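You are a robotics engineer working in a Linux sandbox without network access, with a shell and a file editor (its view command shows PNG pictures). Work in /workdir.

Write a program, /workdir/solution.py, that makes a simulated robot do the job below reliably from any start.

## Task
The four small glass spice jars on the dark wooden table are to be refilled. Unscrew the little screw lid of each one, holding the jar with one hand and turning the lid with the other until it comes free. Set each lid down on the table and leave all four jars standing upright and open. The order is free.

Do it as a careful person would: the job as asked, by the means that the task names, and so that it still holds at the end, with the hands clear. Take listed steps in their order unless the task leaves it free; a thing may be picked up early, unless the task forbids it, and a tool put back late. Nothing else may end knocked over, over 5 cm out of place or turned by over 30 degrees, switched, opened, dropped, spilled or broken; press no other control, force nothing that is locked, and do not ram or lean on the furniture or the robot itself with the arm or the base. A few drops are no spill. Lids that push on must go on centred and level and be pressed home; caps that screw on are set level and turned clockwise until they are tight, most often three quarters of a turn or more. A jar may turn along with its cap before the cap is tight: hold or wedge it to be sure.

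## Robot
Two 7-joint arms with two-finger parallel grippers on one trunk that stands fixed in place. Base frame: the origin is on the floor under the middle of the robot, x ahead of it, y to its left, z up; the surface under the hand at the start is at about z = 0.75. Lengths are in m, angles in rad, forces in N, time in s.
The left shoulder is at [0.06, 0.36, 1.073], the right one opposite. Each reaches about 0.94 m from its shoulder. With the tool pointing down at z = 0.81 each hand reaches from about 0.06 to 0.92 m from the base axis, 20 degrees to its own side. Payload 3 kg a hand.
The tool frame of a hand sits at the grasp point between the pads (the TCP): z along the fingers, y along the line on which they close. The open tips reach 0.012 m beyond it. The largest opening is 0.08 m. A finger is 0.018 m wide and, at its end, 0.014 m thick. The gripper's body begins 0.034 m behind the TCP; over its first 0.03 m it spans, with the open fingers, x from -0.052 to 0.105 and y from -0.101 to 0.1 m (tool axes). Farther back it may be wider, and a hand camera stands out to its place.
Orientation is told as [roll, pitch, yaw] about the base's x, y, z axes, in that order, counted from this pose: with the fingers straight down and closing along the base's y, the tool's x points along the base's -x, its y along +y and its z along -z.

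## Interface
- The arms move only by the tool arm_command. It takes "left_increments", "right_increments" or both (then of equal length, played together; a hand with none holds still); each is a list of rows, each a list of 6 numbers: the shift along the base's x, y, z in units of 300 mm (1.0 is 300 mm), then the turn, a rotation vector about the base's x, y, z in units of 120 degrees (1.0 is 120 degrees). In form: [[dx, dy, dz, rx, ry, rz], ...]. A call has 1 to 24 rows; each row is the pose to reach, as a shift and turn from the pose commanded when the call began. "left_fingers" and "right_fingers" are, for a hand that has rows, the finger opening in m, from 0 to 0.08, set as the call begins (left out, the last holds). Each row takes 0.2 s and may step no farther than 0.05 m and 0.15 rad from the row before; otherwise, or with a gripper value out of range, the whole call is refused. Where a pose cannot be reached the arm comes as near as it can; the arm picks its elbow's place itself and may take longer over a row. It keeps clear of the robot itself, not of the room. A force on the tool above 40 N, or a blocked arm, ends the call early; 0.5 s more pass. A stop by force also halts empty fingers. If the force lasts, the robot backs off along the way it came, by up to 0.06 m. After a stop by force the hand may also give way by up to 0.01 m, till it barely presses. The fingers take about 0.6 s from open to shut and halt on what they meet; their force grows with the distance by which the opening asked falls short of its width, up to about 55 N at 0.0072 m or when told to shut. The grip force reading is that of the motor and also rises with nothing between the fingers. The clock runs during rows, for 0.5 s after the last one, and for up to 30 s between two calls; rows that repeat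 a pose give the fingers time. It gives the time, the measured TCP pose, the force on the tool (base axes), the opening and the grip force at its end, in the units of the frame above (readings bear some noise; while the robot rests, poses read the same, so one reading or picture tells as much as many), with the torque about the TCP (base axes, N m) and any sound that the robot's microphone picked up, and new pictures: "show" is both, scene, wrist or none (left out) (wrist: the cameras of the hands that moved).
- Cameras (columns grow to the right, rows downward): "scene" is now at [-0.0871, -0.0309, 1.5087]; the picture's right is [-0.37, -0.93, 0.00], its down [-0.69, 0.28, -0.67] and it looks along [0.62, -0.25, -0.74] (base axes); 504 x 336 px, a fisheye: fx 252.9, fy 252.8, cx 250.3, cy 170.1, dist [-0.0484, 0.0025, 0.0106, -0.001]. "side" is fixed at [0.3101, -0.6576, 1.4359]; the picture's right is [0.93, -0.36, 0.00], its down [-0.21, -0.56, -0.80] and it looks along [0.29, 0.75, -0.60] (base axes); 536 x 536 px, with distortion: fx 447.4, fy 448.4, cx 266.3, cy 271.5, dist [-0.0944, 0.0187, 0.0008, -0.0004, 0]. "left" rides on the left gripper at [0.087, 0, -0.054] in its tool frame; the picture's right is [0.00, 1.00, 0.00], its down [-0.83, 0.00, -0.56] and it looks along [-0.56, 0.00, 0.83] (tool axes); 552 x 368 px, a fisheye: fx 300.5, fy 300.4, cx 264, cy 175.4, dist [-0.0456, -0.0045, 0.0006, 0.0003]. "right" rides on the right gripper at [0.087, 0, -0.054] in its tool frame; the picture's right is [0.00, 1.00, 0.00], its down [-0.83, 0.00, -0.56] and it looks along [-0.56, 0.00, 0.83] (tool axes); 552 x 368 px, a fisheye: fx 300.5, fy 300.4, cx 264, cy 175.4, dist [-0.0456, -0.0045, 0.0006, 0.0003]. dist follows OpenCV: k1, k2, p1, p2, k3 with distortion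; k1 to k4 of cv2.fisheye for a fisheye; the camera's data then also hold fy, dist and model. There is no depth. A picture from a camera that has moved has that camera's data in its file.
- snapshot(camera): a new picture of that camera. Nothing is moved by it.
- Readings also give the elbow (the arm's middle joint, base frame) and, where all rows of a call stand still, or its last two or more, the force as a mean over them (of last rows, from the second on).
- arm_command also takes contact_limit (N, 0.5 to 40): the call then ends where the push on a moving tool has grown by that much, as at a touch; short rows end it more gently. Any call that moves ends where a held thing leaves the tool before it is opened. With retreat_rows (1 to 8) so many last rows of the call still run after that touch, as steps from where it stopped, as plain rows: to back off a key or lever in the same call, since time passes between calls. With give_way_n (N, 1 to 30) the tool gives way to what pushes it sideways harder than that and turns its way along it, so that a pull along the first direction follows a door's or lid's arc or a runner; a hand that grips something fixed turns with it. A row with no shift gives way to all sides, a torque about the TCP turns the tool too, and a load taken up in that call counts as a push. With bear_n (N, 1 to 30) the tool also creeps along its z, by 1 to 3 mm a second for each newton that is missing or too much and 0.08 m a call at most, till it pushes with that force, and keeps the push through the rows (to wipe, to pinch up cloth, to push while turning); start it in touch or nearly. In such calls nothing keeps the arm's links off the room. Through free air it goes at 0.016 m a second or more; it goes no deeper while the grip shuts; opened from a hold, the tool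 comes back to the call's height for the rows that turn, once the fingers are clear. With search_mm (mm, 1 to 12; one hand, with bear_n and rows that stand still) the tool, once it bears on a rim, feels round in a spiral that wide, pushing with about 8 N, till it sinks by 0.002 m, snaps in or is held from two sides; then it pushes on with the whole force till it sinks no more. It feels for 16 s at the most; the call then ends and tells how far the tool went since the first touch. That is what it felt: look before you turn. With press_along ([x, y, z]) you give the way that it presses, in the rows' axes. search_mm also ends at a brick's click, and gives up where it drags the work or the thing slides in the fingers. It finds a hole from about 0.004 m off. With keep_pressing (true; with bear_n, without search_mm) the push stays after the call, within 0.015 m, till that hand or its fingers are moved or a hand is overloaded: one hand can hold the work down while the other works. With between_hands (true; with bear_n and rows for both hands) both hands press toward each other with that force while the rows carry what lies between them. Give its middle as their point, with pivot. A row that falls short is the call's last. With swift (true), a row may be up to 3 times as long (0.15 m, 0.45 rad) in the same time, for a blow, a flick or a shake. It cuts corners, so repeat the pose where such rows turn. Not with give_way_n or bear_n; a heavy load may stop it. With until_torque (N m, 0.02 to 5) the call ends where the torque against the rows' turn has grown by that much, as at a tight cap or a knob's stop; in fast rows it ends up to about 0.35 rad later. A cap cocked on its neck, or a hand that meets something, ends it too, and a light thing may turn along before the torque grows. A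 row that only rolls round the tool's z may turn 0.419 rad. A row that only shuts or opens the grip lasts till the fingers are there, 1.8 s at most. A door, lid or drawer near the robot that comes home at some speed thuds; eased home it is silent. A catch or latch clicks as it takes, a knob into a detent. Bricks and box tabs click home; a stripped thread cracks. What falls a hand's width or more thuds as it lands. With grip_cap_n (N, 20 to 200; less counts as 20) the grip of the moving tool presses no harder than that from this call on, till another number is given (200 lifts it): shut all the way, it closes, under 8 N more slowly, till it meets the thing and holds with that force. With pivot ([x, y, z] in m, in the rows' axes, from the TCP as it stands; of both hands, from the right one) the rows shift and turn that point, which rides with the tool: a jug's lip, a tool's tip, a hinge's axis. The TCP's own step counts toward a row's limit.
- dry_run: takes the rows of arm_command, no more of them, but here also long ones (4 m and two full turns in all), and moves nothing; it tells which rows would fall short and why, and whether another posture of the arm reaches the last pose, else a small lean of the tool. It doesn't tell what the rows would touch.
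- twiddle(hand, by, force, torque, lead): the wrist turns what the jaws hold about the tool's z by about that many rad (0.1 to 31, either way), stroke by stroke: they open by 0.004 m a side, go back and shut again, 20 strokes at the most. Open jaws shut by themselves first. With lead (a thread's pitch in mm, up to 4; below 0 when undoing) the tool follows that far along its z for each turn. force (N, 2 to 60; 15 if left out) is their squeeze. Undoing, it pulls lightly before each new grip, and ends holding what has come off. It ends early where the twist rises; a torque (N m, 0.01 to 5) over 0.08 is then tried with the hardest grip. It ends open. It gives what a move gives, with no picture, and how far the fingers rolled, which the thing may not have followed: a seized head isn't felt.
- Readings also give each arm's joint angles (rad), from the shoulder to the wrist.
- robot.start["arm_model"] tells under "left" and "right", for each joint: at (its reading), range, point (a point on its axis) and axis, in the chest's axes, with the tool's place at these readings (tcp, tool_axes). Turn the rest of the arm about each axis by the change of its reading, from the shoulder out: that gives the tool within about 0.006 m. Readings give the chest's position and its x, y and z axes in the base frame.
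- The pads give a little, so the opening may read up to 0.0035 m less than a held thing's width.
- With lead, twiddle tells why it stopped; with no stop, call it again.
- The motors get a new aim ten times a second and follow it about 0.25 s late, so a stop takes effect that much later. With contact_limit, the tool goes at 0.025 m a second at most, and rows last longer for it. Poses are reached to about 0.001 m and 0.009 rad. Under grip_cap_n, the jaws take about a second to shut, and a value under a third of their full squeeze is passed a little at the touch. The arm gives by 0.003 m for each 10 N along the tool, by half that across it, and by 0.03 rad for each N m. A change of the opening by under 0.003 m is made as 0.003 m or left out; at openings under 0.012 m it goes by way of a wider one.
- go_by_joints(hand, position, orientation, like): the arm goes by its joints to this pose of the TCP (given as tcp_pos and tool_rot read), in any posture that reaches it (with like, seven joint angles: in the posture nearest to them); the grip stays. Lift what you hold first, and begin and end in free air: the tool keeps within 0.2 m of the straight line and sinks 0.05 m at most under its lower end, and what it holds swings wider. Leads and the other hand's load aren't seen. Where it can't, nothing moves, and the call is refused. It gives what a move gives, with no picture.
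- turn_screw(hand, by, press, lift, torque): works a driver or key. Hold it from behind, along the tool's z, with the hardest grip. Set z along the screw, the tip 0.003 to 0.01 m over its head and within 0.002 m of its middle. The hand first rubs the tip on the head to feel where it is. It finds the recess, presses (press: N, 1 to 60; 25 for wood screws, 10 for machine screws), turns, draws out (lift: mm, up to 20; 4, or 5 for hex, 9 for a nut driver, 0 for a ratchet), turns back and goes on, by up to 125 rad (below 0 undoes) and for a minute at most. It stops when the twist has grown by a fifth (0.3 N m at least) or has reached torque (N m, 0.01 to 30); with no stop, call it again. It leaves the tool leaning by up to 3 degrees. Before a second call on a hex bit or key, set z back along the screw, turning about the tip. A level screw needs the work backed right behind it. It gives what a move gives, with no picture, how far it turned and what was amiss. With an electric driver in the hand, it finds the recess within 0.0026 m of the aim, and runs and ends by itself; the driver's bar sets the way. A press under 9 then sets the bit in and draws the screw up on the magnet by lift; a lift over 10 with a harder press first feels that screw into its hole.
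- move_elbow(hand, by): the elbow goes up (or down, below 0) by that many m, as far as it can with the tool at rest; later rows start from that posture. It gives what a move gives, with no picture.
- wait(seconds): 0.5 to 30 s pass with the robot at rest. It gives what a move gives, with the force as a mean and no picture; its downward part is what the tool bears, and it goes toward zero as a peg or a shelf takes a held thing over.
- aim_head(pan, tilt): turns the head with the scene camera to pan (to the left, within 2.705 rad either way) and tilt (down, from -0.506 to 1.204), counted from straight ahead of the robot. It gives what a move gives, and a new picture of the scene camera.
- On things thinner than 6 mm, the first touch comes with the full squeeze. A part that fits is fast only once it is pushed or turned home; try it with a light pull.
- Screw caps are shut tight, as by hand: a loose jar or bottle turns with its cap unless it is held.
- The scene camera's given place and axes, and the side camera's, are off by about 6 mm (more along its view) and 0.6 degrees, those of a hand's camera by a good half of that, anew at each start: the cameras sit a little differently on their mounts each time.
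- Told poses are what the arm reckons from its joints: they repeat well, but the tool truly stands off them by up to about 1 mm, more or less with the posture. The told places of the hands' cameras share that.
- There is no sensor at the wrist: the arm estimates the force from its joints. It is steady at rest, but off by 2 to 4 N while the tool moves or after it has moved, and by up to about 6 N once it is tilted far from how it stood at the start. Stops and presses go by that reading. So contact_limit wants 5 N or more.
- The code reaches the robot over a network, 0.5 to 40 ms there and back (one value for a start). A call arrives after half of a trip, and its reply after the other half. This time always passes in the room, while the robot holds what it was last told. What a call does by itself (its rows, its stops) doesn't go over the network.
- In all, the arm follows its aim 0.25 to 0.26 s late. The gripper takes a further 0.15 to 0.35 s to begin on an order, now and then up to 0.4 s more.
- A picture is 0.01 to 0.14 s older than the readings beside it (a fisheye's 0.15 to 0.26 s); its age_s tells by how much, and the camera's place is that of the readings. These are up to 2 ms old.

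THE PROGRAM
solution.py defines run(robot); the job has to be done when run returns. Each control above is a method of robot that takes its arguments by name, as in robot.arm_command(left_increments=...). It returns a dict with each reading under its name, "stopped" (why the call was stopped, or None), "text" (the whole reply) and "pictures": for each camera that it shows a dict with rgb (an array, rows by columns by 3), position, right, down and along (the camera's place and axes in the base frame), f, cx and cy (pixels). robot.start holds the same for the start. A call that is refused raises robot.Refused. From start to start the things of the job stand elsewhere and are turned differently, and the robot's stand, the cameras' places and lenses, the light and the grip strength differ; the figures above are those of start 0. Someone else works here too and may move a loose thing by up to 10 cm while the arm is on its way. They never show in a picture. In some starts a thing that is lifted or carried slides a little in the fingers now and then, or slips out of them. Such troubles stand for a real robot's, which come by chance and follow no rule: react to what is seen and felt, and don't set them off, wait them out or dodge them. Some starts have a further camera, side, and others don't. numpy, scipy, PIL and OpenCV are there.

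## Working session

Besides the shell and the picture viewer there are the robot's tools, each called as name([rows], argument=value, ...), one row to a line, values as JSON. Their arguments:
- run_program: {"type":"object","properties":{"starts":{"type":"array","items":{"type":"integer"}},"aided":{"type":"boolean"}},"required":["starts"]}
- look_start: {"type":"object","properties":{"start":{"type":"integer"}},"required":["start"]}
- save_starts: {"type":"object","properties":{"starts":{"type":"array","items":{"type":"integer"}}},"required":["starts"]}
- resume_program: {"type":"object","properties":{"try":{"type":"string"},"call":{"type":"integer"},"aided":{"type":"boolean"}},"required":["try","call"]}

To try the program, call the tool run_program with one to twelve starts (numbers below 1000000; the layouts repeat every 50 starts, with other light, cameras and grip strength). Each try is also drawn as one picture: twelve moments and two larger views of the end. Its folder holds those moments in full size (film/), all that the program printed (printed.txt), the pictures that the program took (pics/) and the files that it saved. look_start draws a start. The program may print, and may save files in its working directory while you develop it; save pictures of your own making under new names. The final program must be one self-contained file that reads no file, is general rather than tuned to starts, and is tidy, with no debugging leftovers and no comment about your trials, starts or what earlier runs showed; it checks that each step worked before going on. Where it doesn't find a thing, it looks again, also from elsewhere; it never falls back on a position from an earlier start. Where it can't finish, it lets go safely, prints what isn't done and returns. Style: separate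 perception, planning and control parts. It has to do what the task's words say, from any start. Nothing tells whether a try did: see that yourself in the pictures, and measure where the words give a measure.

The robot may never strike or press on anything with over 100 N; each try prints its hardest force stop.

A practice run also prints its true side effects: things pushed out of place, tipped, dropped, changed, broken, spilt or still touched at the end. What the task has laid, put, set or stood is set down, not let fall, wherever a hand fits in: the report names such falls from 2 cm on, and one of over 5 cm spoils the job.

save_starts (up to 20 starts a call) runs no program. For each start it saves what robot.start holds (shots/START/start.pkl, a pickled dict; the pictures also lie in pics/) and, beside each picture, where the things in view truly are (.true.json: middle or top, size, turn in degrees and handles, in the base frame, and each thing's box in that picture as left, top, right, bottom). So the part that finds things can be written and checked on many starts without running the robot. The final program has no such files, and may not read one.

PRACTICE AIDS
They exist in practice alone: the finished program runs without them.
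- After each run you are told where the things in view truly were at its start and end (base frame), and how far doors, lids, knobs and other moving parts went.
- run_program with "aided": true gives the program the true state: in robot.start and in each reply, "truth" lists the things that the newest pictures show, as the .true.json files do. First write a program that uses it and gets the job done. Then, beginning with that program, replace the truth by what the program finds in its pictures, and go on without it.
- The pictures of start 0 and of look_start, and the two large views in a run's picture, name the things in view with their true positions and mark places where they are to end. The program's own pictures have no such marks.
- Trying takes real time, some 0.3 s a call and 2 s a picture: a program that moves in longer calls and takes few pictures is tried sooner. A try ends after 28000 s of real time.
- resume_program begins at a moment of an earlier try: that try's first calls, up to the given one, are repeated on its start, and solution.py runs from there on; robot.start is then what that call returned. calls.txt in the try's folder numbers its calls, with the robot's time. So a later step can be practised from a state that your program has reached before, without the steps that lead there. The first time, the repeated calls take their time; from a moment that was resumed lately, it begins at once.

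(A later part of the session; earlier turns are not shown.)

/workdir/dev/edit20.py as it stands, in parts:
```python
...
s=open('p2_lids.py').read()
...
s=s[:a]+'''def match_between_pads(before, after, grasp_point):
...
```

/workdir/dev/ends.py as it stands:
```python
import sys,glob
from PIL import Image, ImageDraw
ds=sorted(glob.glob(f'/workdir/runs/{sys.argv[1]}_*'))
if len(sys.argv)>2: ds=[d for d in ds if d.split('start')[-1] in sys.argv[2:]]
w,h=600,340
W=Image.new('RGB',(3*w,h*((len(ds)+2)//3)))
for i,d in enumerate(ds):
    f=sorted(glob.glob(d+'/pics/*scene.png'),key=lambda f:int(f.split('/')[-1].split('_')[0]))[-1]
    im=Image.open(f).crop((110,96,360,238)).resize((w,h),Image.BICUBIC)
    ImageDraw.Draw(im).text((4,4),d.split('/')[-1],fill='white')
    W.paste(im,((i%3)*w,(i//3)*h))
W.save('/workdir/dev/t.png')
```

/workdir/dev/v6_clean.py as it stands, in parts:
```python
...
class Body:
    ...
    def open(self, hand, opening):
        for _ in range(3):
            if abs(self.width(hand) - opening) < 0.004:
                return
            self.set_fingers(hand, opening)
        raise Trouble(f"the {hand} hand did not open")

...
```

run_program(starts=[891,892,893,894,895,896,897,898,899,858,861,864])

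```text
start 891: the program ran to its end; ended at 507 s after 359 calls; force stops 0; side effects: none; picture: runs/083_start891/film.png
truly, at the start (base frame, m): spice jar middle [0.429, 0.278, 0.8], turned 7.0 degrees; spice jar middle [0.519, 0.015, 0.8], turned 21.0 degrees; spice jar middle [0.611, 0.202, 0.8], turned 106.0 degrees; spice jar middle [0.492, -0.097, 0.8], turned -162.0 degrees; lid middle [0.492, -0.097, 0.844], turned -162.0 degrees; lid middle [0.429, 0.278, 0.844], turned 7.0 degrees; pumpkin middle [0.528, 0.464, 0.837], turned -92.0 degrees; lid middle [0.519, 0.015, 0.844], turned 21.0 degrees; lid middle [0.611, 0.202, 0.844], turned 106.0 degrees; walnut middle [0.851, -0.132, 0.771], turned 178.0 degrees; walnut middle [0.855, -0.05, 0.772], turned -100.0 degrees; walnut middle [0.862, -0.18, 0.771], turned 27.0 degrees; walnut middle [0.889, -0.104, 0.771], turned 26.0 degrees; walnut middle [0.878, -0.009, 0.771], turned -81.0 degrees; quince middle [0.869, 0.398, 0.797], turned -57.0 degrees; quince middle [0.865, 0.304, 0.797], turned -159.0 degrees
truly, at the end (base frame, m): spice jar middle [0.428, 0.279, 0.8], turned 8.0 degrees; spice jar middle [0.52, 0.015, 0.8], turned 22.0 degrees; spice jar middle [0.611, 0.201, 0.8], turned 106.0 degrees; spice jar middle [0.492, -0.098, 0.8], turned -160.0 degrees
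All four jars stand open, and their lids lie on the table.

start 892: the program ran to its end; ended at 538 s after 388 calls; force stops 0; side effects: none; picture: runs/083_start892/film.png
truly, at the start (base frame, m): spice jar middle [0.567, 0.319, 0.8], turned -152.0 degrees; spice jar middle [0.557, -0.163, 0.8], turned 90.0 degrees; spice jar middle [0.487, -0.005, 0.8], turned -46.0 degrees; spice jar middle [0.714, -0.222, 0.8], turned 102.0 degrees; lid middle [0.557, -0.163, 0.844], turned 90.0 degrees; lid middle [0.714, -0.222, 0.844], turned 102.0 degrees; lid middle [0.567, 0.319, 0.844], turned -152.0 degrees; lid middle [0.487, -0.005, 0.844], turned -46.0 degrees; quince middle [0.882, 0.202, 0.795], turned -177.0 degrees; quince middle [0.887, 0.298, 0.797], turned -161.0 degrees; pumpkin middle [0.556, 0.469, 0.837], turned -94.0 degrees; quince middle [0.895, 0.392, 0.797], turned -59.0 degrees; walnut middle [0.869, -0.184, 0.771], turned 25.0 degrees; walnut middle [0.86, -0.137, 0.771], turned 176.0 degrees; quince middle [0.974, 0.195, 0.797], turned -25.0 degrees; quince crate middle [0.938, 0.342, 0.8], turned -94.0 degrees
truly, at the end (base frame, m): spice jar middle [0.573, 0.299, 0.8], turned -152.0 degrees; spice jar middle [0.555, -0.164, 0.8], turned 94.0 degrees; spice jar middle [0.486, -0.005, 0.8], turned -46.0 degrees; spice jar middle [0.713, -0.222, 0.8], turned 102.0 degrees
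All four jars stand open, and their lids lie on the table.

start 893: the program ran to its end; ended at 590 s after 503 calls; force stops 0; side effects: none; picture: runs/083_start893/film.png
truly, at the start (base frame, m): spice jar middle [0.589, -0.214, 0.8], turned -149.0 degrees; spice jar middle [0.498, -0.16, 0.8], turned 10.0 degrees; spice jar middle [0.586, 0.087, 0.8], turned 86.0 degrees; spice jar middle [0.836, -0.289, 0.8], turned -173.0 degrees; lid middle [0.586, 0.087, 0.844], turned 86.0 degrees; lid middle [0.498, -0.16, 0.844], turned 10.0 degrees; lid middle [0.589, -0.214, 0.844], turned -149.0 degrees; pumpkin middle [0.543, 0.43, 0.837], turned -92.0 degrees
truly, at the end (base frame, m): spice jar middle [0.589, -0.214, 0.8], turned -149.0 degrees; spice jar middle [0.498, -0.16, 0.8], turned 9.0 degrees; spice jar middle [0.586, 0.087, 0.8], turned 86.0 degrees; spice jar middle [0.817, -0.296, 0.8], turned -172.0 degrees; pumpkin middle [0.543, 0.43, 0.837], turned -92.0 degrees
All four jars stand open, and their lids lie on the table.

start 894: the program ran to its end; ended at 454 s after 290 calls; force stops 0; side effects: none; picture: runs/083_start894/film.png
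truly, at the start (base frame, m): spice jar middle [0.623, -0.229, 0.8], turned -34.0 degrees; spice jar middle [0.438, -0.145, 0.8], turned 5.0 degrees; spice jar middle [0.528, -0.261, 0.8], turned 176.0 degrees; spice jar middle [0.573, -0.139, 0.8], turned -86.0 degrees; lid middle [0.438, -0.145, 0.844], turned 5.0 degrees; lid middle [0.573, -0.139, 0.844], turned -86.0 degrees; lid middle [0.528, -0.261, 0.844], turned 176.0 degrees; lid middle [0.623, -0.229, 0.844], turned -34.0 degrees; pumpkin middle [0.521, 0.397, 0.837], turned -93.0 degrees; quince middle [0.853, 0.136, 0.795], turned -176.0 degrees
truly, at the end (base frame, m): spice jar middle [0.624, -0.233, 0.8], turned -19.0 degrees; spice jar middle [0.438, -0.146, 0.8], turned 5.0 degrees; spice jar middle [0.528, -0.261, 0.8], turned 176.0 degrees; spice jar middle [0.572, -0.14, 0.8], turned -87.0 degrees; pumpkin middle [0.521, 0.397, 0.837], turned -93.0 degrees
All four jars stand open, and their lids lie on the table.

start 895: the program ran to its end; ended at 637 s after 518 calls; force stops 0; side effects: none; picture: runs/083_start895/film.png
truly, at the start (base frame, m): spice jar middle [0.41, 0.162, 0.8], turned -117.0 degrees; spice jar middle [0.672, -0.194, 0.8], turned 68.0 degrees; spice jar middle [0.691, -0.121, 0.8], turned 84.0 degrees; spice jar middle [0.8, 0.016, 0.8], turned -130.0 degrees; lid middle [0.41, 0.162, 0.844], turned -117.0 degrees; lid middle [0.672, -0.194, 0.844], turned 68.0 degrees; lid middle [0.691, -0.121, 0.844], turned 84.0 degrees; lid middle [0.8, 0.016, 0.844], turned -130.0 degrees; pumpkin middle [0.54, 0.445, 0.837], turned -89.0 degrees; quince middle [0.888, 0.207, 0.795], turned -172.0 degrees
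truly, at the end (base frame, m): spice jar middle [0.41, 0.162, 0.8], turned -118.0 degrees; spice jar middle [0.673, -0.195, 0.8], turned 75.0 degrees; spice jar middle [0.692, -0.119, 0.8], turned 84.0 degrees; spice jar middle [0.803, 0.018, 0.8], turned -130.0 degrees
All four jars stand open, and their lids lie on the table.

start 896: the program ran to its end; ended at 485 s after 321 calls; force stops 0; side effects: none; picture: runs/083_start896/film.png
truly, at the start (base frame, m): spice jar middle [0.394, -0.063, 0.8], turned -97.0 degrees; spice jar middle [0.572, -0.174, 0.8], turned 84.0 degrees; spice jar middle [0.511, 0.142, 0.8], turned 132.0 degrees; spice jar middle [0.749, -0.028, 0.8], turned -158.0 degrees; lid middle [0.511, 0.142, 0.844], turned 132.0 degrees; lid middle [0.572, -0.174, 0.844], turned 84.0 degrees; lid middle [0.749, -0.028, 0.844], turned -158.0 degrees; quince middle [0.816, 0.3, 0.795], turned -169.0 degrees; lid middle [0.394, -0.063, 0.844], turned -97.0 degrees; walnut middle [0.854, -0.085, 0.771], turned 33.0 degrees; quince middle [0.809, 0.396, 0.797], turned -153.0 degrees; walnut middle [0.839, -0.039, 0.771], turned -177.0 degrees; pumpkin middle [0.457, 0.522, 0.837], turned -87.0 degrees; walnut middle [0.853, 0.086, 0.771], turned -75.0 degrees; walnut middle [0.835, 0.044, 0.772], turned -94.0 degrees; walnut middle [0.896, -0.051, 0.771], turned -167.0 degrees
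truly, at the end (base frame, m): spice jar middle [0.394, -0.063, 0.8], turned -96.0 degrees; spice jar middle [0.572, -0.174, 0.8], turned 84.0 degrees; spice jar middle [0.511, 0.141, 0.8], turned 131.0 degrees; spice jar middle [0.718, -0.036, 0.8], turned -157.0 degrees
All four jars stand open, and their lids lie on the table.

start 897: the program ran to its end; ended at 447 s after 283 calls; force stops 0; side effects: none; picture: runs/083_start897/film.png
truly, at the start (base frame, m): spice jar middle [0.477, -0.153, 0.8], turned -172.0 degrees; spice jar middle [0.457, -0.289, 0.8], turned 105.0 degrees; spice jar middle [0.5, 0.039, 0.8], turned 179.0 degrees; spice jar middle [0.657, -0.133, 0.8], turned -160.0 degrees; lid middle [0.5, 0.039, 0.844], turned 179.0 degrees; lid middle [0.457, -0.289, 0.844], turned 105.0 degrees; lid middle [0.477, -0.153, 0.844], turned -172.0 degrees; lid middle [0.657, -0.133, 0.844], turned -160.0 degrees; pumpkin middle [0.509, 0.478, 0.837], turned -90.0 degrees
truly, at the end (base frame, m): spice jar middle [0.475, -0.152, 0.8], turned -165.0 degrees; spice jar middle [0.457, -0.289, 0.8], turned 105.0 degrees; spice jar middle [0.499, 0.04, 0.8], turned -175.0 degrees; spice jar middle [0.658, -0.133, 0.8], turned -160.0 degrees
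All four jars stand open, and their lids lie on the table.

start 898: the program ran to its end; ended at 438 s after 283 calls; force stops 0; side effects: none; picture: runs/083_start898/film.png
truly, at the start (base frame, m): spice jar middle [0.466, -0.012, 0.8], turned 25.0 degrees; spice jar middle [0.414, -0.199, 0.8], turned -78.0 degrees; spice jar middle [0.643, -0.189, 0.8], turned -131.0 degrees; spice jar middle [0.66, 0.115, 0.8], turned -172.0 degrees; lid middle [0.66, 0.115, 0.844], turned -172.0 degrees; lid middle [0.414, -0.199, 0.844], turned -78.0 degrees; lid middle [0.643, -0.189, 0.844], turned -131.0 degrees; quince middle [0.839, 0.148, 0.795], turned -175.0 degrees; quince middle [0.841, 0.245, 0.797], turned -159.0 degrees; lid middle [0.466, -0.012, 0.844], turned 25.0 degrees; pumpkin middle [0.504, 0.404, 0.837], turned -92.0 degrees; quince middle [0.845, 0.339, 0.797], turned -57.0 degrees; quince crate middle [0.89, 0.29, 0.8], turned -92.0 degrees; quince middle [0.932, 0.144, 0.797], turned -23.0 degrees; quince middle [0.934, 0.241, 0.799], turned 44.0 degrees; quince middle [0.849, 0.436, 0.797], turned 115.0 degrees
truly, at the end (base frame, m): spice jar middle [0.466, -0.012, 0.8], turned 25.0 degrees; spice jar middle [0.415, -0.199, 0.8], turned -78.0 degrees; spice jar middle [0.643, -0.189, 0.8], turned -132.0 degrees; spice jar middle [0.66, 0.115, 0.8], turned -172.0 degrees; pumpkin middle [0.504, 0.404, 0.837], turned -92.0 degrees
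All four jars stand open, and their lids lie on the table.

start 899: the program ran to its end; ended at 448 s after 285 calls; force stops 0; side effects: none; picture: runs/083_start899/film.png
truly, at the start (base frame, m): spice jar middle [0.42, -0.15, 0.8], turned 95.0 degrees; spice jar middle [0.408, -0.25, 0.8], turned 117.0 degrees; spice jar middle [0.485, -0.028, 0.8], turned -119.0 degrees; spice jar middle [0.664, 0.004, 0.8], turned -95.0 degrees; lid middle [0.664, 0.004, 0.844], turned -95.0 degrees; lid middle [0.485, -0.028, 0.844], turned -119.0 degrees; lid middle [0.408, -0.25, 0.844], turned 117.0 degrees; lid middle [0.42, -0.15, 0.844], turned 95.0 degrees; quince middle [0.824, 0.252, 0.795], turned -169.0 degrees; walnut middle [0.847, -0.004, 0.772], turned -93.0 degrees; walnut middle [0.864, 0.039, 0.771], turned -74.0 degrees; quince middle [0.816, 0.348, 0.797], turned -152.0 degrees; walnut middle [0.905, 0.086, 0.772], turned 73.0 degrees; walnut middle [0.889, -0.004, 0.771], turned -166.0 degrees; walnut middle [0.852, -0.087, 0.771], turned -176.0 degrees; quince middle [0.917, 0.258, 0.797], turned -17.0 degrees
truly, at the end (base frame, m): spice jar middle [0.419, -0.15, 0.8], turned 95.0 degrees; spice jar middle [0.405, -0.253, 0.8], turned 125.0 degrees; spice jar middle [0.488, -0.025, 0.8], turned -120.0 degrees; spice jar middle [0.664, 0.003, 0.8], turned -95.0 degrees; pumpkin middle [0.463, 0.469, 0.837], turned -86.0 degrees
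All four jars stand open, and their lids lie on the table.

start 858: the program ran to its end; ended at 665 s after 570 calls; force stops 0; side effects: none; picture: runs/083_start858/film.png
truly, at the start (base frame, m): spice jar middle [0.544, 0.004, 0.8], turned -22.0 degrees; spice jar middle [0.637, -0.02, 0.8], turned -163.0 degrees; spice jar middle [0.758, 0.091, 0.8], turned 141.0 degrees; spice jar middle [0.644, -0.153, 0.8], turned 129.0 degrees; lid middle [0.644, -0.153, 0.844], turned 129.0 degrees; lid middle [0.544, 0.004, 0.844], turned -22.0 degrees; lid middle [0.637, -0.02, 0.844], turned -163.0 degrees; lid middle [0.758, 0.091, 0.844], turned 141.0 degrees; pumpkin middle [0.482, 0.555, 0.837], turned -86.0 degrees; quince middle [0.842, 0.336, 0.795], turned -169.0 degrees
truly, at the end (base frame, m): spice jar middle [0.544, 0.002, 0.8], turned -15.0 degrees; spice jar middle [0.637, -0.019, 0.8], turned -165.0 degrees; spice jar middle [0.759, 0.091, 0.8], turned 142.0 degrees; spice jar middle [0.644, -0.154, 0.8], turned 128.0 degrees
All four jars stand open, and their lids lie on the table.

start 861: the program ran to its end; ended at 588 s after 476 calls; force stops 0; side effects: none; picture: runs/083_start861/film.png
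truly, at the start (base frame, m): spice jar middle [0.366, 0.01, 0.8], turned 46.0 degrees; spice jar middle [0.59, -0.235, 0.8], turned 171.0 degrees; spice jar middle [0.567, -0.006, 0.8], turned -48.0 degrees; spice jar middle [0.753, -0.332, 0.8], turned 173.0 degrees; lid middle [0.567, -0.006, 0.844], turned -48.0 degrees; lid middle [0.59, -0.235, 0.844], turned 171.0 degrees; lid middle [0.366, 0.01, 0.844], turned 46.0 degrees; lid middle [0.753, -0.332, 0.844], turned 173.0 degrees; pumpkin middle [0.512, 0.426, 0.837], turned -92.0 degrees; quince middle [0.849, 0.173, 0.795], turned -175.0 degrees; quince middle [0.85, 0.269, 0.797], turned -158.0 degrees
truly, at the end (base frame, m): spice jar middle [0.366, 0.01, 0.8], turned 46.0 degrees; spice jar middle [0.587, -0.237, 0.8], turned 171.0 degrees; spice jar middle [0.564, -0.005, 0.8], turned -45.0 degrees; spice jar middle [0.751, -0.33, 0.8], turned 173.0 degrees; pumpkin middle [0.512, 0.426, 0.837], turned -92.0 degrees
All four jars stand open, and their lids lie on the table.

start 864: the program ran to its end; ended at 738 s after 663 calls; force stops 0; side effects: none; picture: runs/083_start864/film.png
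truly, at the start (base frame, m): spice jar middle [0.614, 0.186, 0.8], turned 15.0 degrees; spice jar middle [0.593, -0.113, 0.8], turned 141.0 degrees; spice jar middle [0.62, 0.106, 0.8], turned 144.0 degrees; spice jar middle [0.57, -0.226, 0.8], turned 120.0 degrees; lid middle [0.614, 0.186, 0.844], turned 15.0 degrees; pumpkin middle [0.511, 0.35, 0.837], turned -91.0 degrees; lid middle [0.57, -0.226, 0.844], turned 120.0 degrees; lid middle [0.593, -0.113, 0.844], turned 141.0 degrees; lid middle [0.62, 0.106, 0.844], turned 144.0 degrees; quince middle [0.854, 0.291, 0.797], turned -55.0 degrees; quince middle [0.855, 0.389, 0.797], turned 116.0 degrees; quince middle [0.852, 0.197, 0.797], turned -157.0 degrees; walnut middle [0.849, -0.239, 0.771], turned 179.0 degrees; walnut middle [0.851, -0.156, 0.772], turned -98.0 degrees; walnut middle [0.861, -0.286, 0.771], turned 28.0 degrees; quince crate middle [0.899, 0.244, 0.8], turned -91.0 degrees
truly, at the end (base frame, m): spice jar middle [0.621, 0.18, 0.8], turned 16.0 degrees; spice jar middle [0.593, -0.113, 0.8], turned 145.0 degrees; spice jar middle [0.62, 0.107, 0.8], turned 145.0 degrees; spice jar middle [0.57, -0.226, 0.8], turned 121.0 degrees; pumpkin middle [0.511, 0.35, 0.837], turned -91.0 degrees
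All four jars stand open, and their lids lie on the table.
```

```bash
cd /workdir; python3 dev/ends.py 082; cp dev/t.png dev/t82.png; python3 dev/ends.py 083; cp dev/t.png dev/t83.png
```

```text
(no output)
```

View /workdir/dev/t82.png

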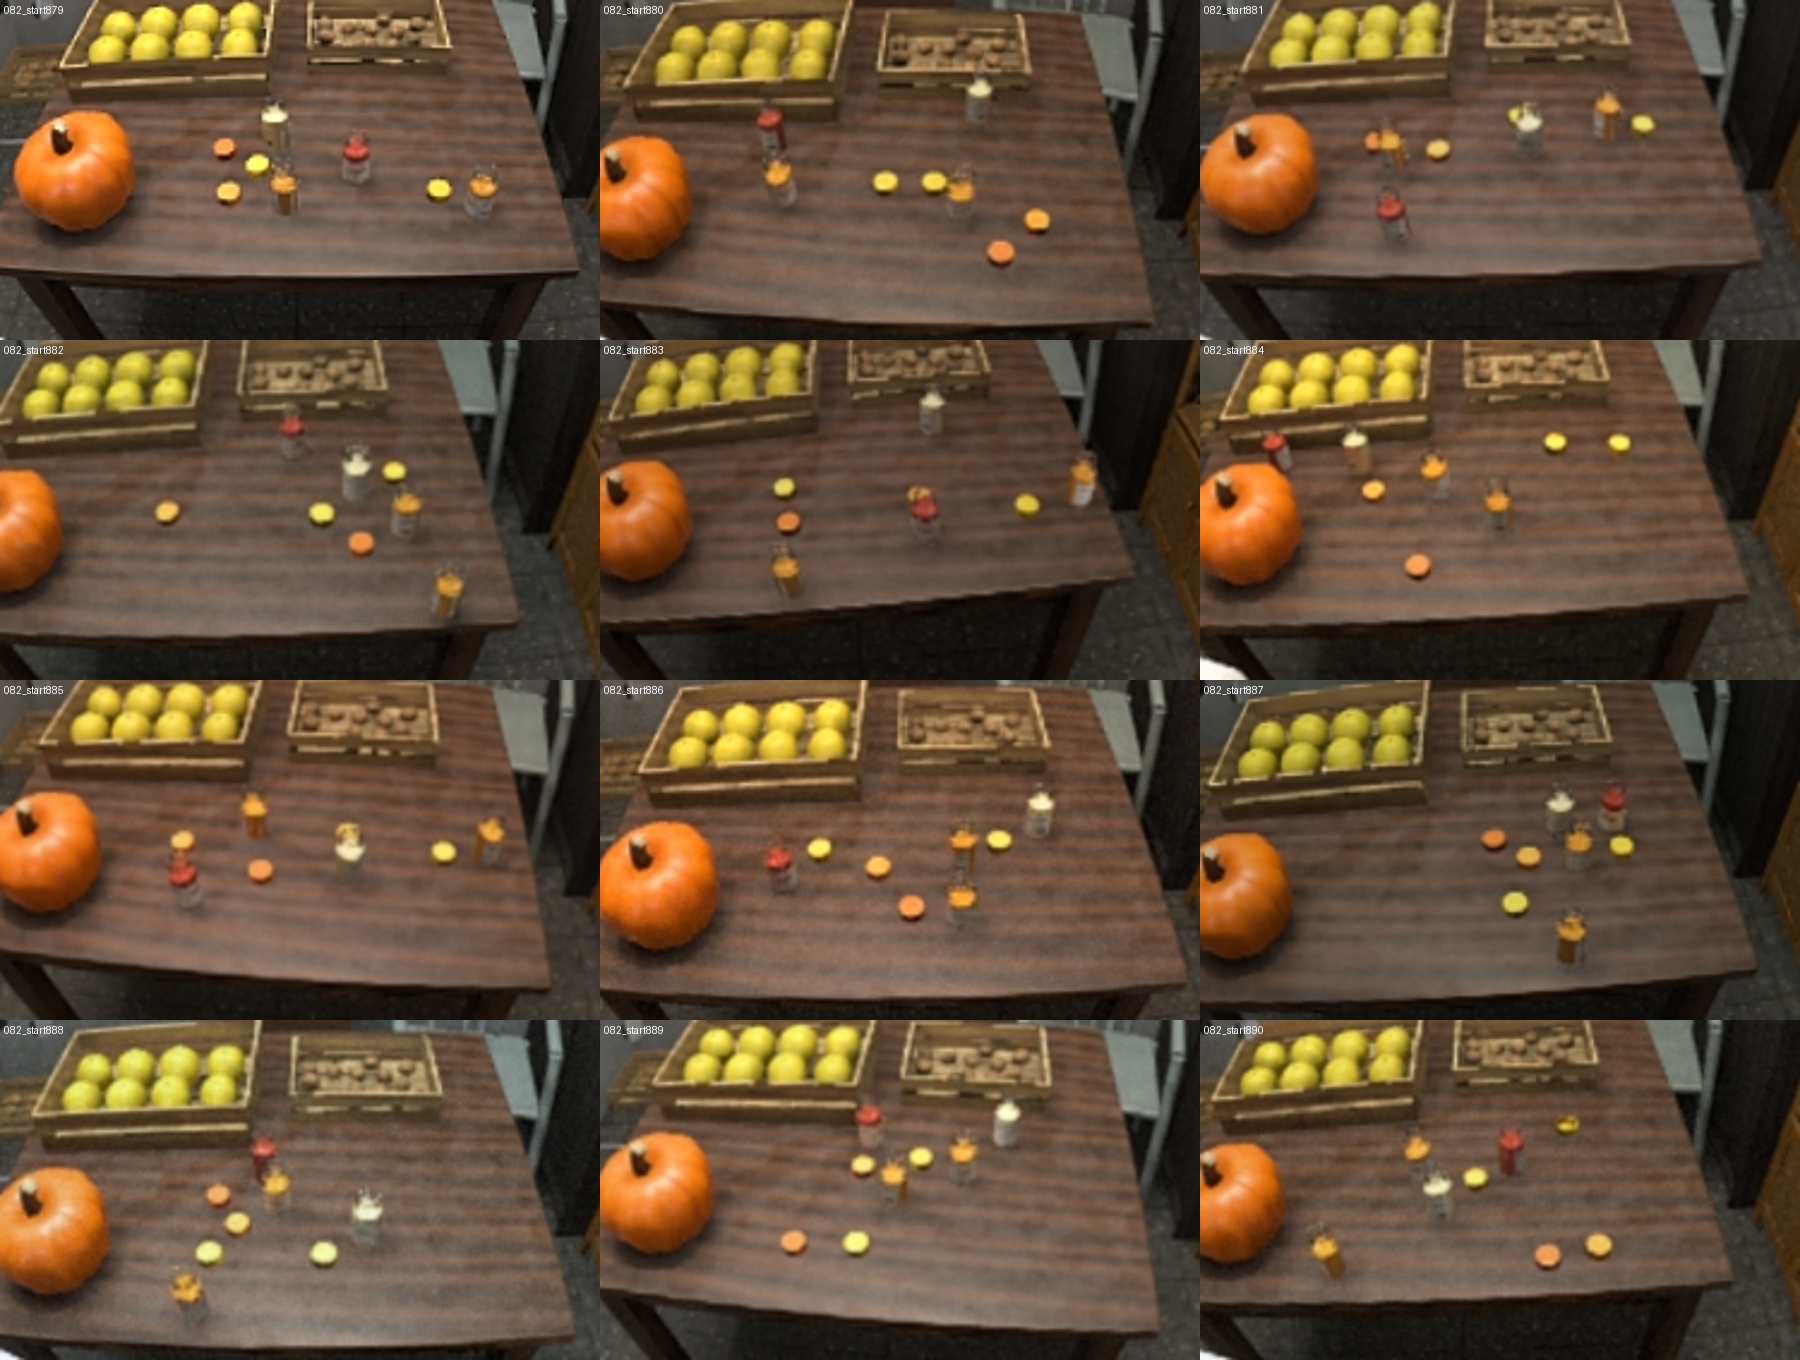

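View /workdir/dev/t83.png

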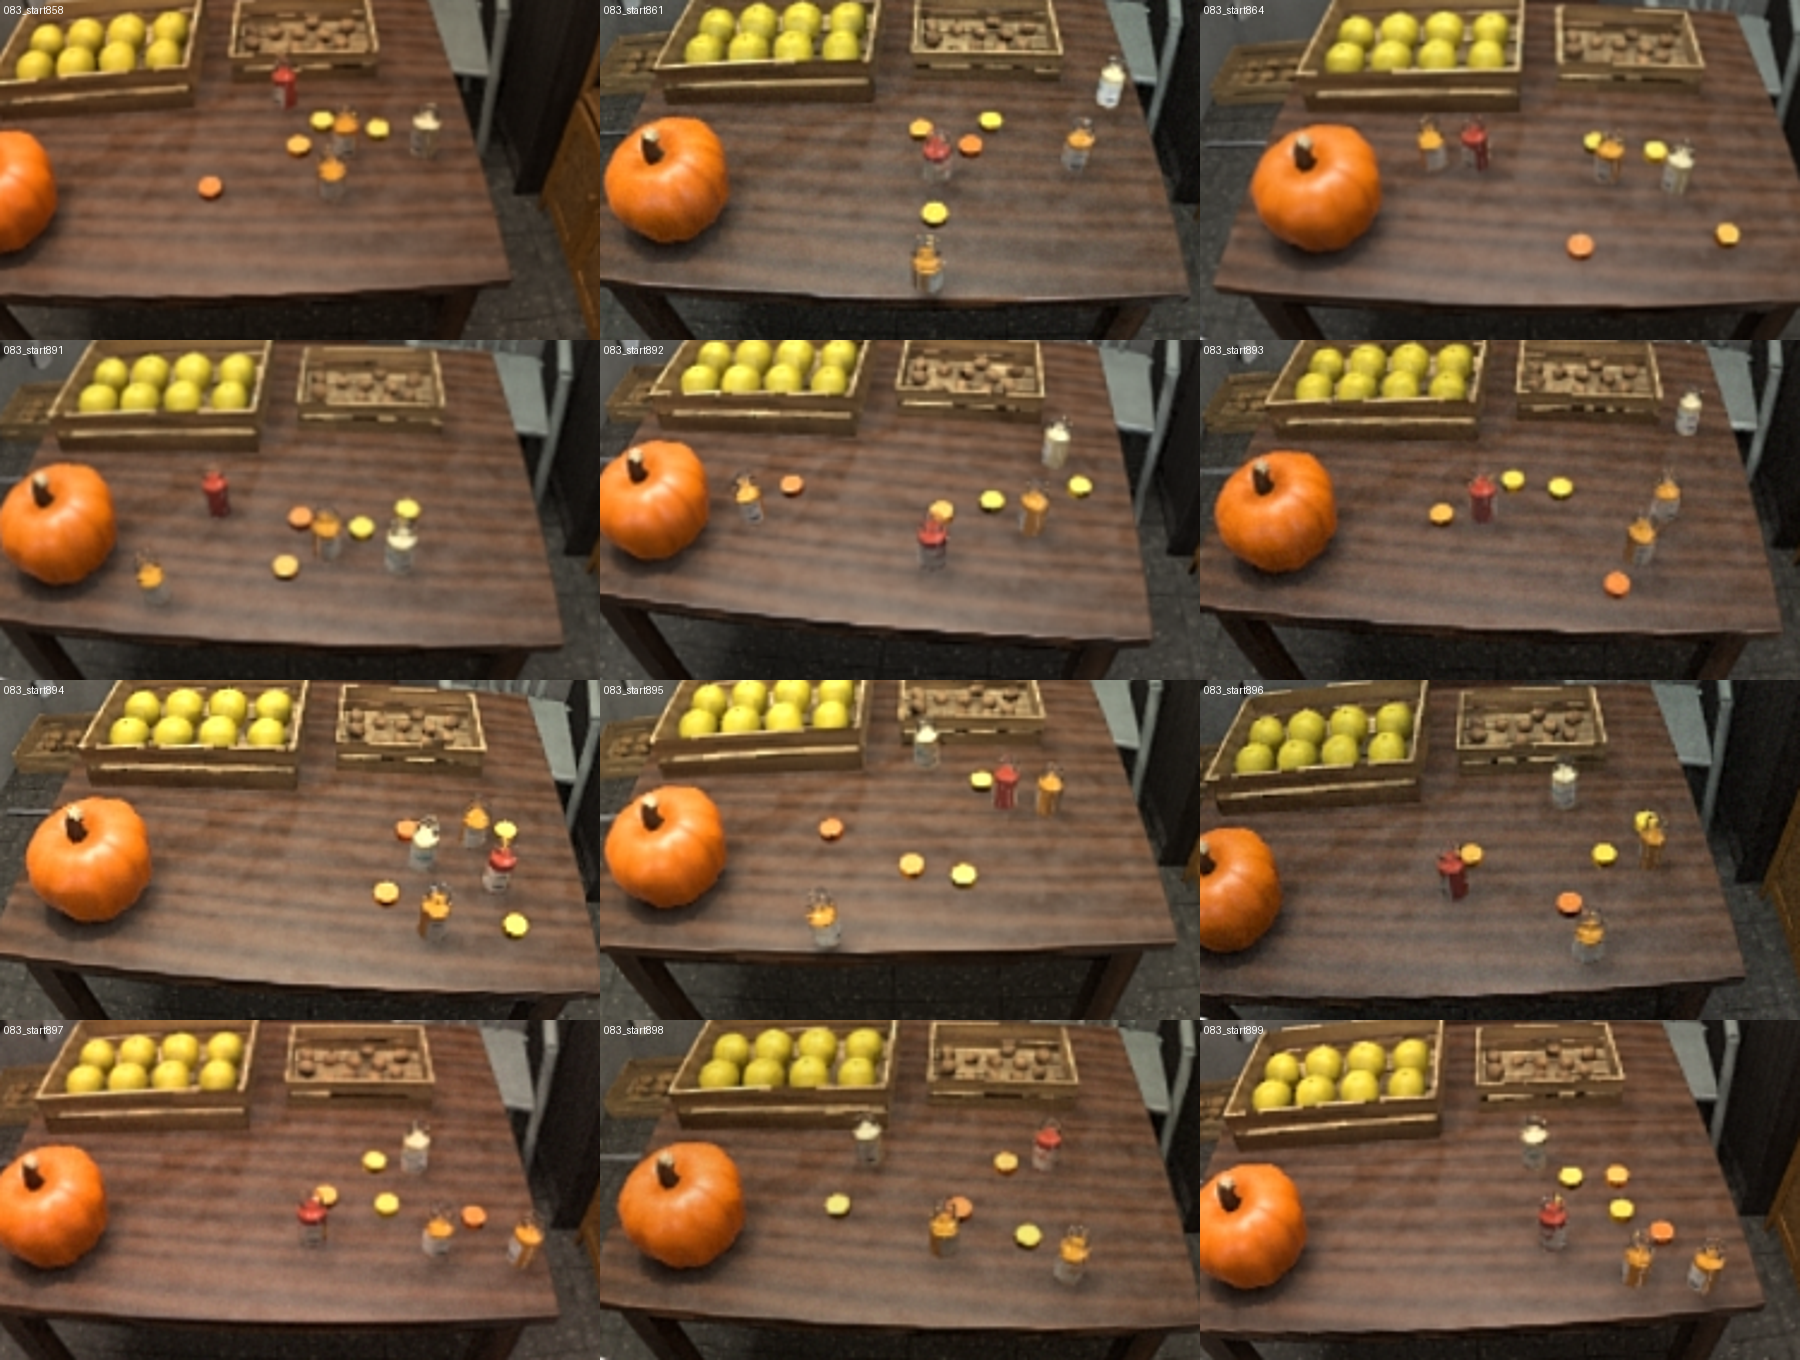

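```bash
cd /workdir; python3 - <<'EOF'
import glob
from PIL import Image, ImageDraw
W=Image.new('RGB',(1656,1104))
for r,d in enumerate(['082_start885','082_start890']):
    for c,cam in enumerate(['left','right']):
        f=sorted(glob.glob(f'runs/{d}/pics/*_{cam}.png'),key=lambda s:int(s.split('/')[-1].split('_')[0]))[-1]
        im=Image.open(f).convert('RGB').resize((828,552)); ImageDraw.Draw(im).text((4,4),f,fill='yellow'); W.paste(im,(828*c,552*r))
W.save('dev/t.png')
EOF
cmp solution.py dev/v6_clean.py && echo same; ls runs/082_start890/pics | grep scene.png | sort -n | tr '\n' ' '
```

```text
same
000_scene.png 003_scene.png 007_scene.png 023_scene.png 040_scene.png 175_scene.png 207_scene.png 306_scene.png 335_scene.png 382_scene.png 445_scene.png 510_scene.png 538_scene.png 604_scene.png 668_scene.png 678_scene.png 741_scene.png 847_scene.png 951_scene.png 1001_scene.png 1107_scene.png 
```

View /workdir/dev/t.png

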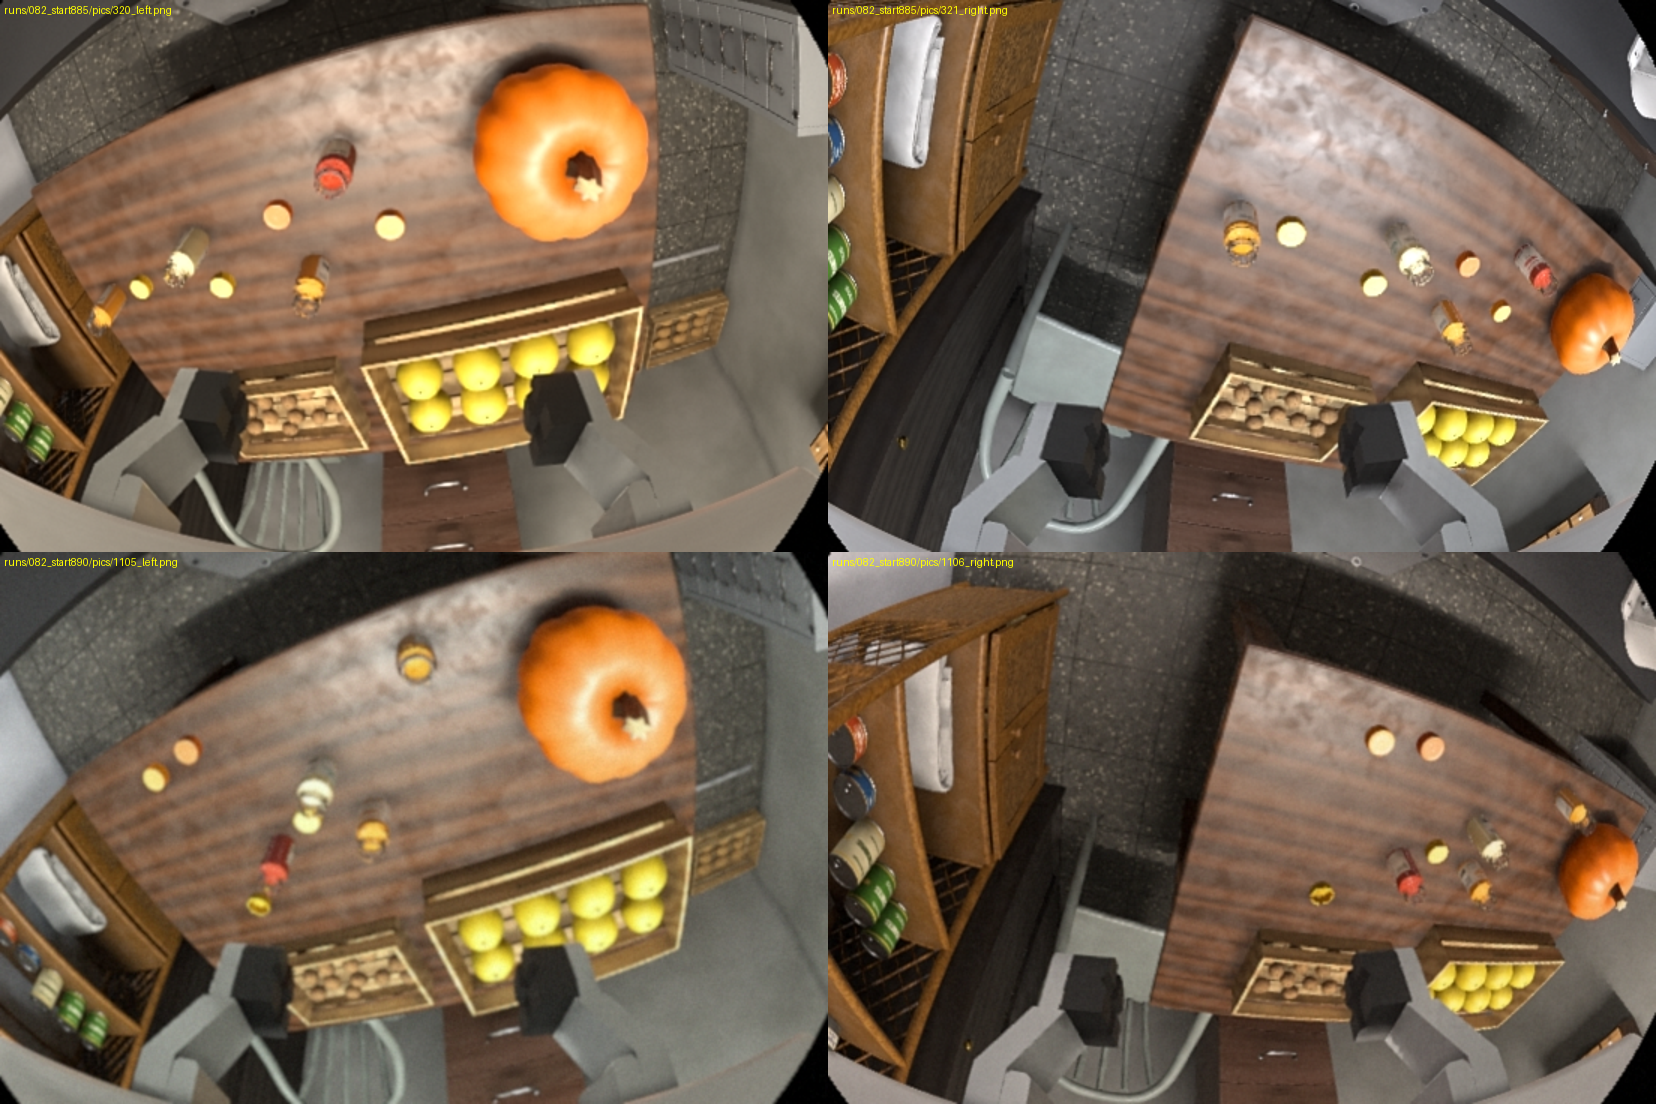

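```bash
cd /workdir; cat dev/p0_head.py | head -80; grep -n -i -E "open\(['\"]|pickle|truth|debug|trial|start [0-9]|TODO|print\(" solution.py; awk 'length>120' solution.py | wc -l
```

```text
"""Unscrew the four spice jars and set their lids down on the table.

One hand, held level with its camera up, grips a jar where it stands. The other hand, leaning
away from it, turns the lid in strokes until a light pull lifts it, and sets it down nearby.
A jar that both hands cannot get at is first carried, just above the table, to a place where
they can, and is put back at the end; if it slides in the fingers on the way, it is set down and
taken anew. A hand leaves only once its camera shows that what it held stays behind.
The table is surveyed after every step, so that a thing that was moved is found again, and a
lid that fell is taken up and set down properly.

Parts: models of the things and the robot, perception, planning, control, the job.
"""
import contextlib
import functools
import heapq
import itertools
from dataclasses import dataclass, field, replace

import cv2
import numpy as np
from scipy import ndimage, optimize
from scipy.spatial.transform import Rotation

# ======================================================================================
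# Models of the things and of the robot
# ======================================================================================

HANDS = ("left", "right")
OTHER = {"left": "right", "right": "left"}
SIDE = {"left": 1.0, "right": -1.0}
UP = np.array([0.0, 0.0, 1.0])

TABLE_Z = 0.75
JAR_COUNT = 4
JAR_RADIUS = 0.0215
JAR_TOP = TABLE_Z + 0.103
NECK_RADIUS = 0.017
RIM_TOP = TABLE_Z + 0.0995
SPICE_TOP = TABLE_Z + 0.065
LID_RADIUS = 0.0195
LID_HEIGHT = 0.018
LAID_LID_TOP = TABLE_Z + LID_HEIGHT
CRATE_TOP = TABLE_Z + 0.105
PUMPKIN_TOP = TABLE_Z + 0.18
IN_PLACE = 0.036

FULL_OPENING = 0.08
FINGERS_DOWN = np.diag([-1.0, 1.0, -1.0])


@dataclass(frozen=True)
class Kind:
    """A kind of thing: the height of the disc that it shows from above, and how it is taken from above."""
    name: str
    top: float
    grip_z: float
    grip_radius: float
    leans: tuple = (0.0, 20.0, -20.0, 35.0)


SHUT_JAR = Kind("shut jar", JAR_TOP, JAR_TOP - 0.006, LID_RADIUS)
OPEN_JAR = Kind("open jar", SPICE_TOP, JAR_TOP - 0.006, NECK_RADIUS)
LID = Kind("lid", LAID_LID_TOP, LAID_LID_TOP - 0.001, LID_RADIUS, leans=(0.0, 20.0, -20.0, 30.0, -45.0))


def turn(axis, angle):
    """Rotation matrices about the x (0), y (1) or z (2) axis."""
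    angle = np.asarray(angle, float)
    i, j = (axis + 1) % 3, (axis + 2) % 3
    matrix = np.zeros(angle.shape + (3, 3))
    matrix[..., axis, axis] = 1.0
    matrix[..., i, i] = matrix[..., j, j] = np.cos(angle)
    matrix[..., j, i] = np.sin(angle)
    matrix[..., i, j] = -np.sin(angle)
    return matrix


def attitude(heading, lean=0.0, roll=0.0):
    """Tool axes with the fingers swung up from straight down by `lean`, toward `heading` (degrees)."""
    heading, lean, roll = np.radians([heading, lean, roll])
1639:            print(f"Looking again, because {trouble}.")
1684:    print(f"Not done: {shortfalls}." if shortfalls else "All four jars stand open, and their lids lie on the table.")
0
```

```bash
cd /workdir; cmp solution.py dev/v6_clean.py && cmp solution.py runs/083_start864/solution.py && echo "same as tested"; cat runs/08[123]_*/printed.txt | sort | uniq -c; python3 - <<'EOF'
from PIL import Image, ImageDraw
fs=['306','335','382','445','510','538','604','668','678']
W=Image.new('RGB',(1800,1020))
for i,f in enumerate(fs):
    im=Image.open(f'runs/082_start890/pics/{f}_scene.png').convert('RGB').crop((100,85,400,255)).resize((600,340),Image.LANCZOS)
    ImageDraw.Draw(im).text((4,4),f,fill='white'); W.paste(im,(600*(i%3),340*(i//3)))
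W.save('dev/t.png')
EOF
```

```text
same as tested
     36 All four jars stand open, and their lids lie on the table.
      1 Looking again, because the lid slid out of the right hand.
      1 Looking again, because the right camera does not show the shut jar at x = 0.52, y = -0.16.
```

View /workdir/dev/t.png

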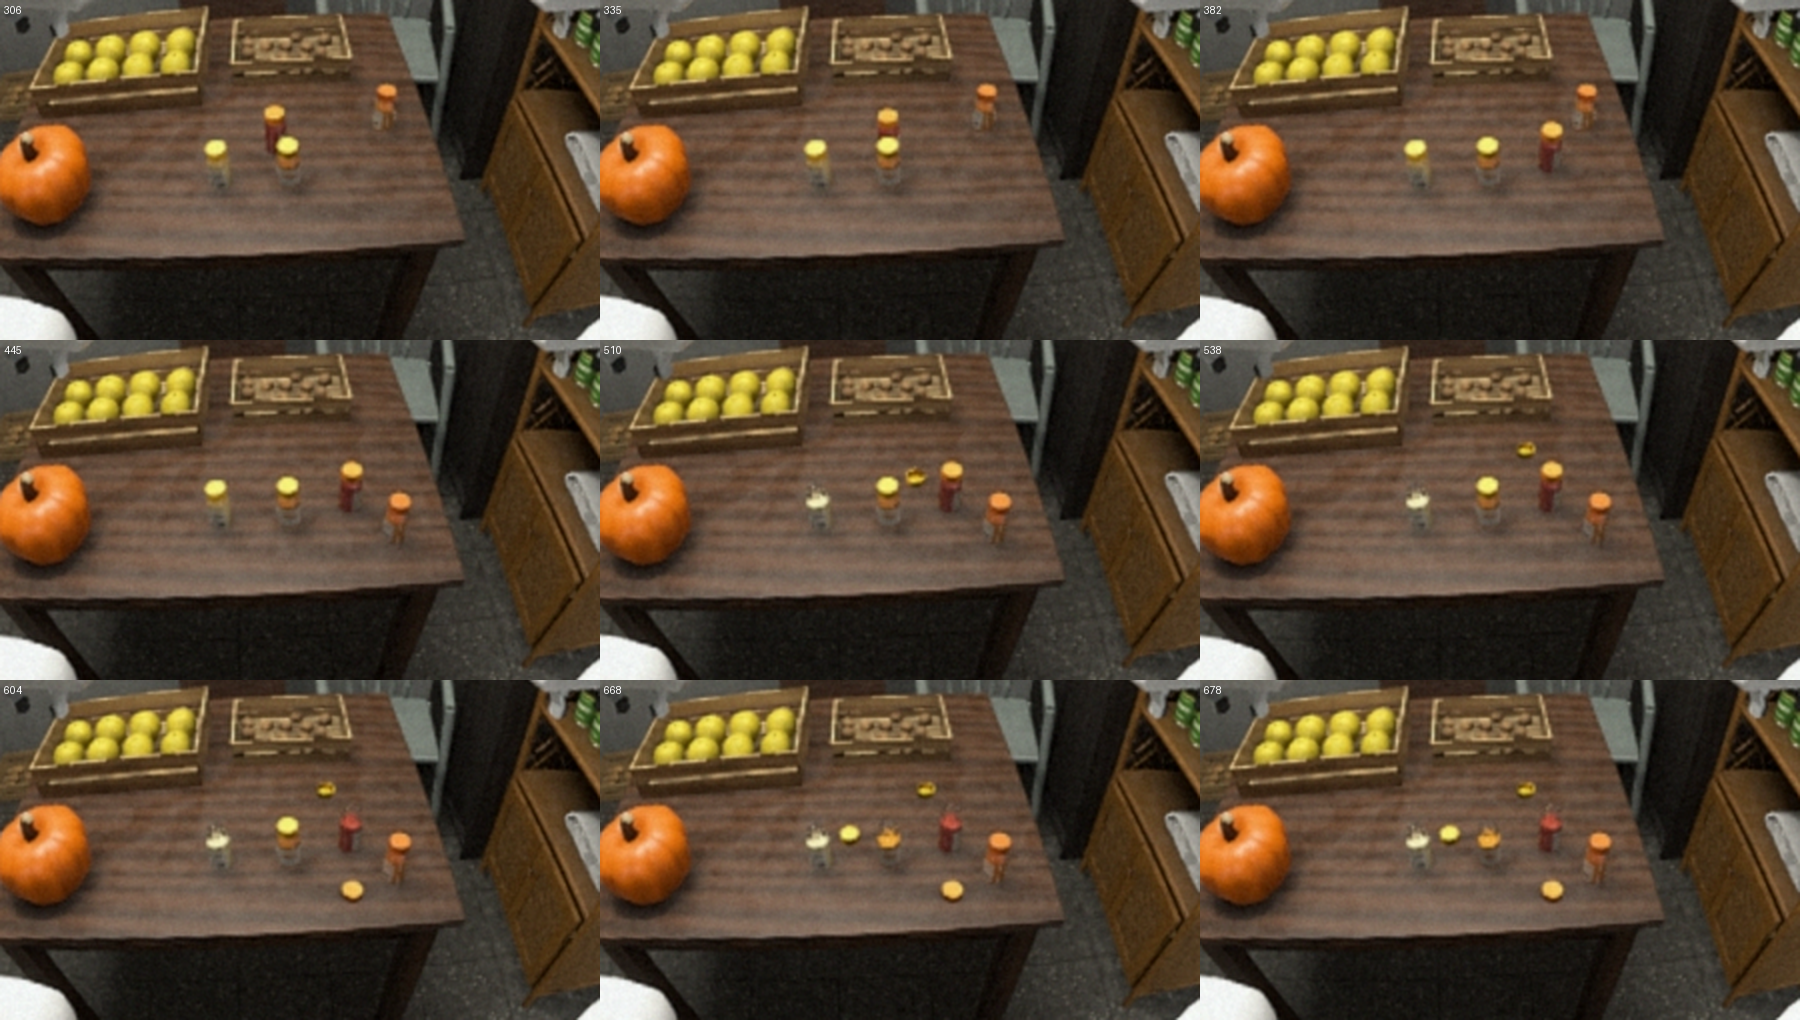

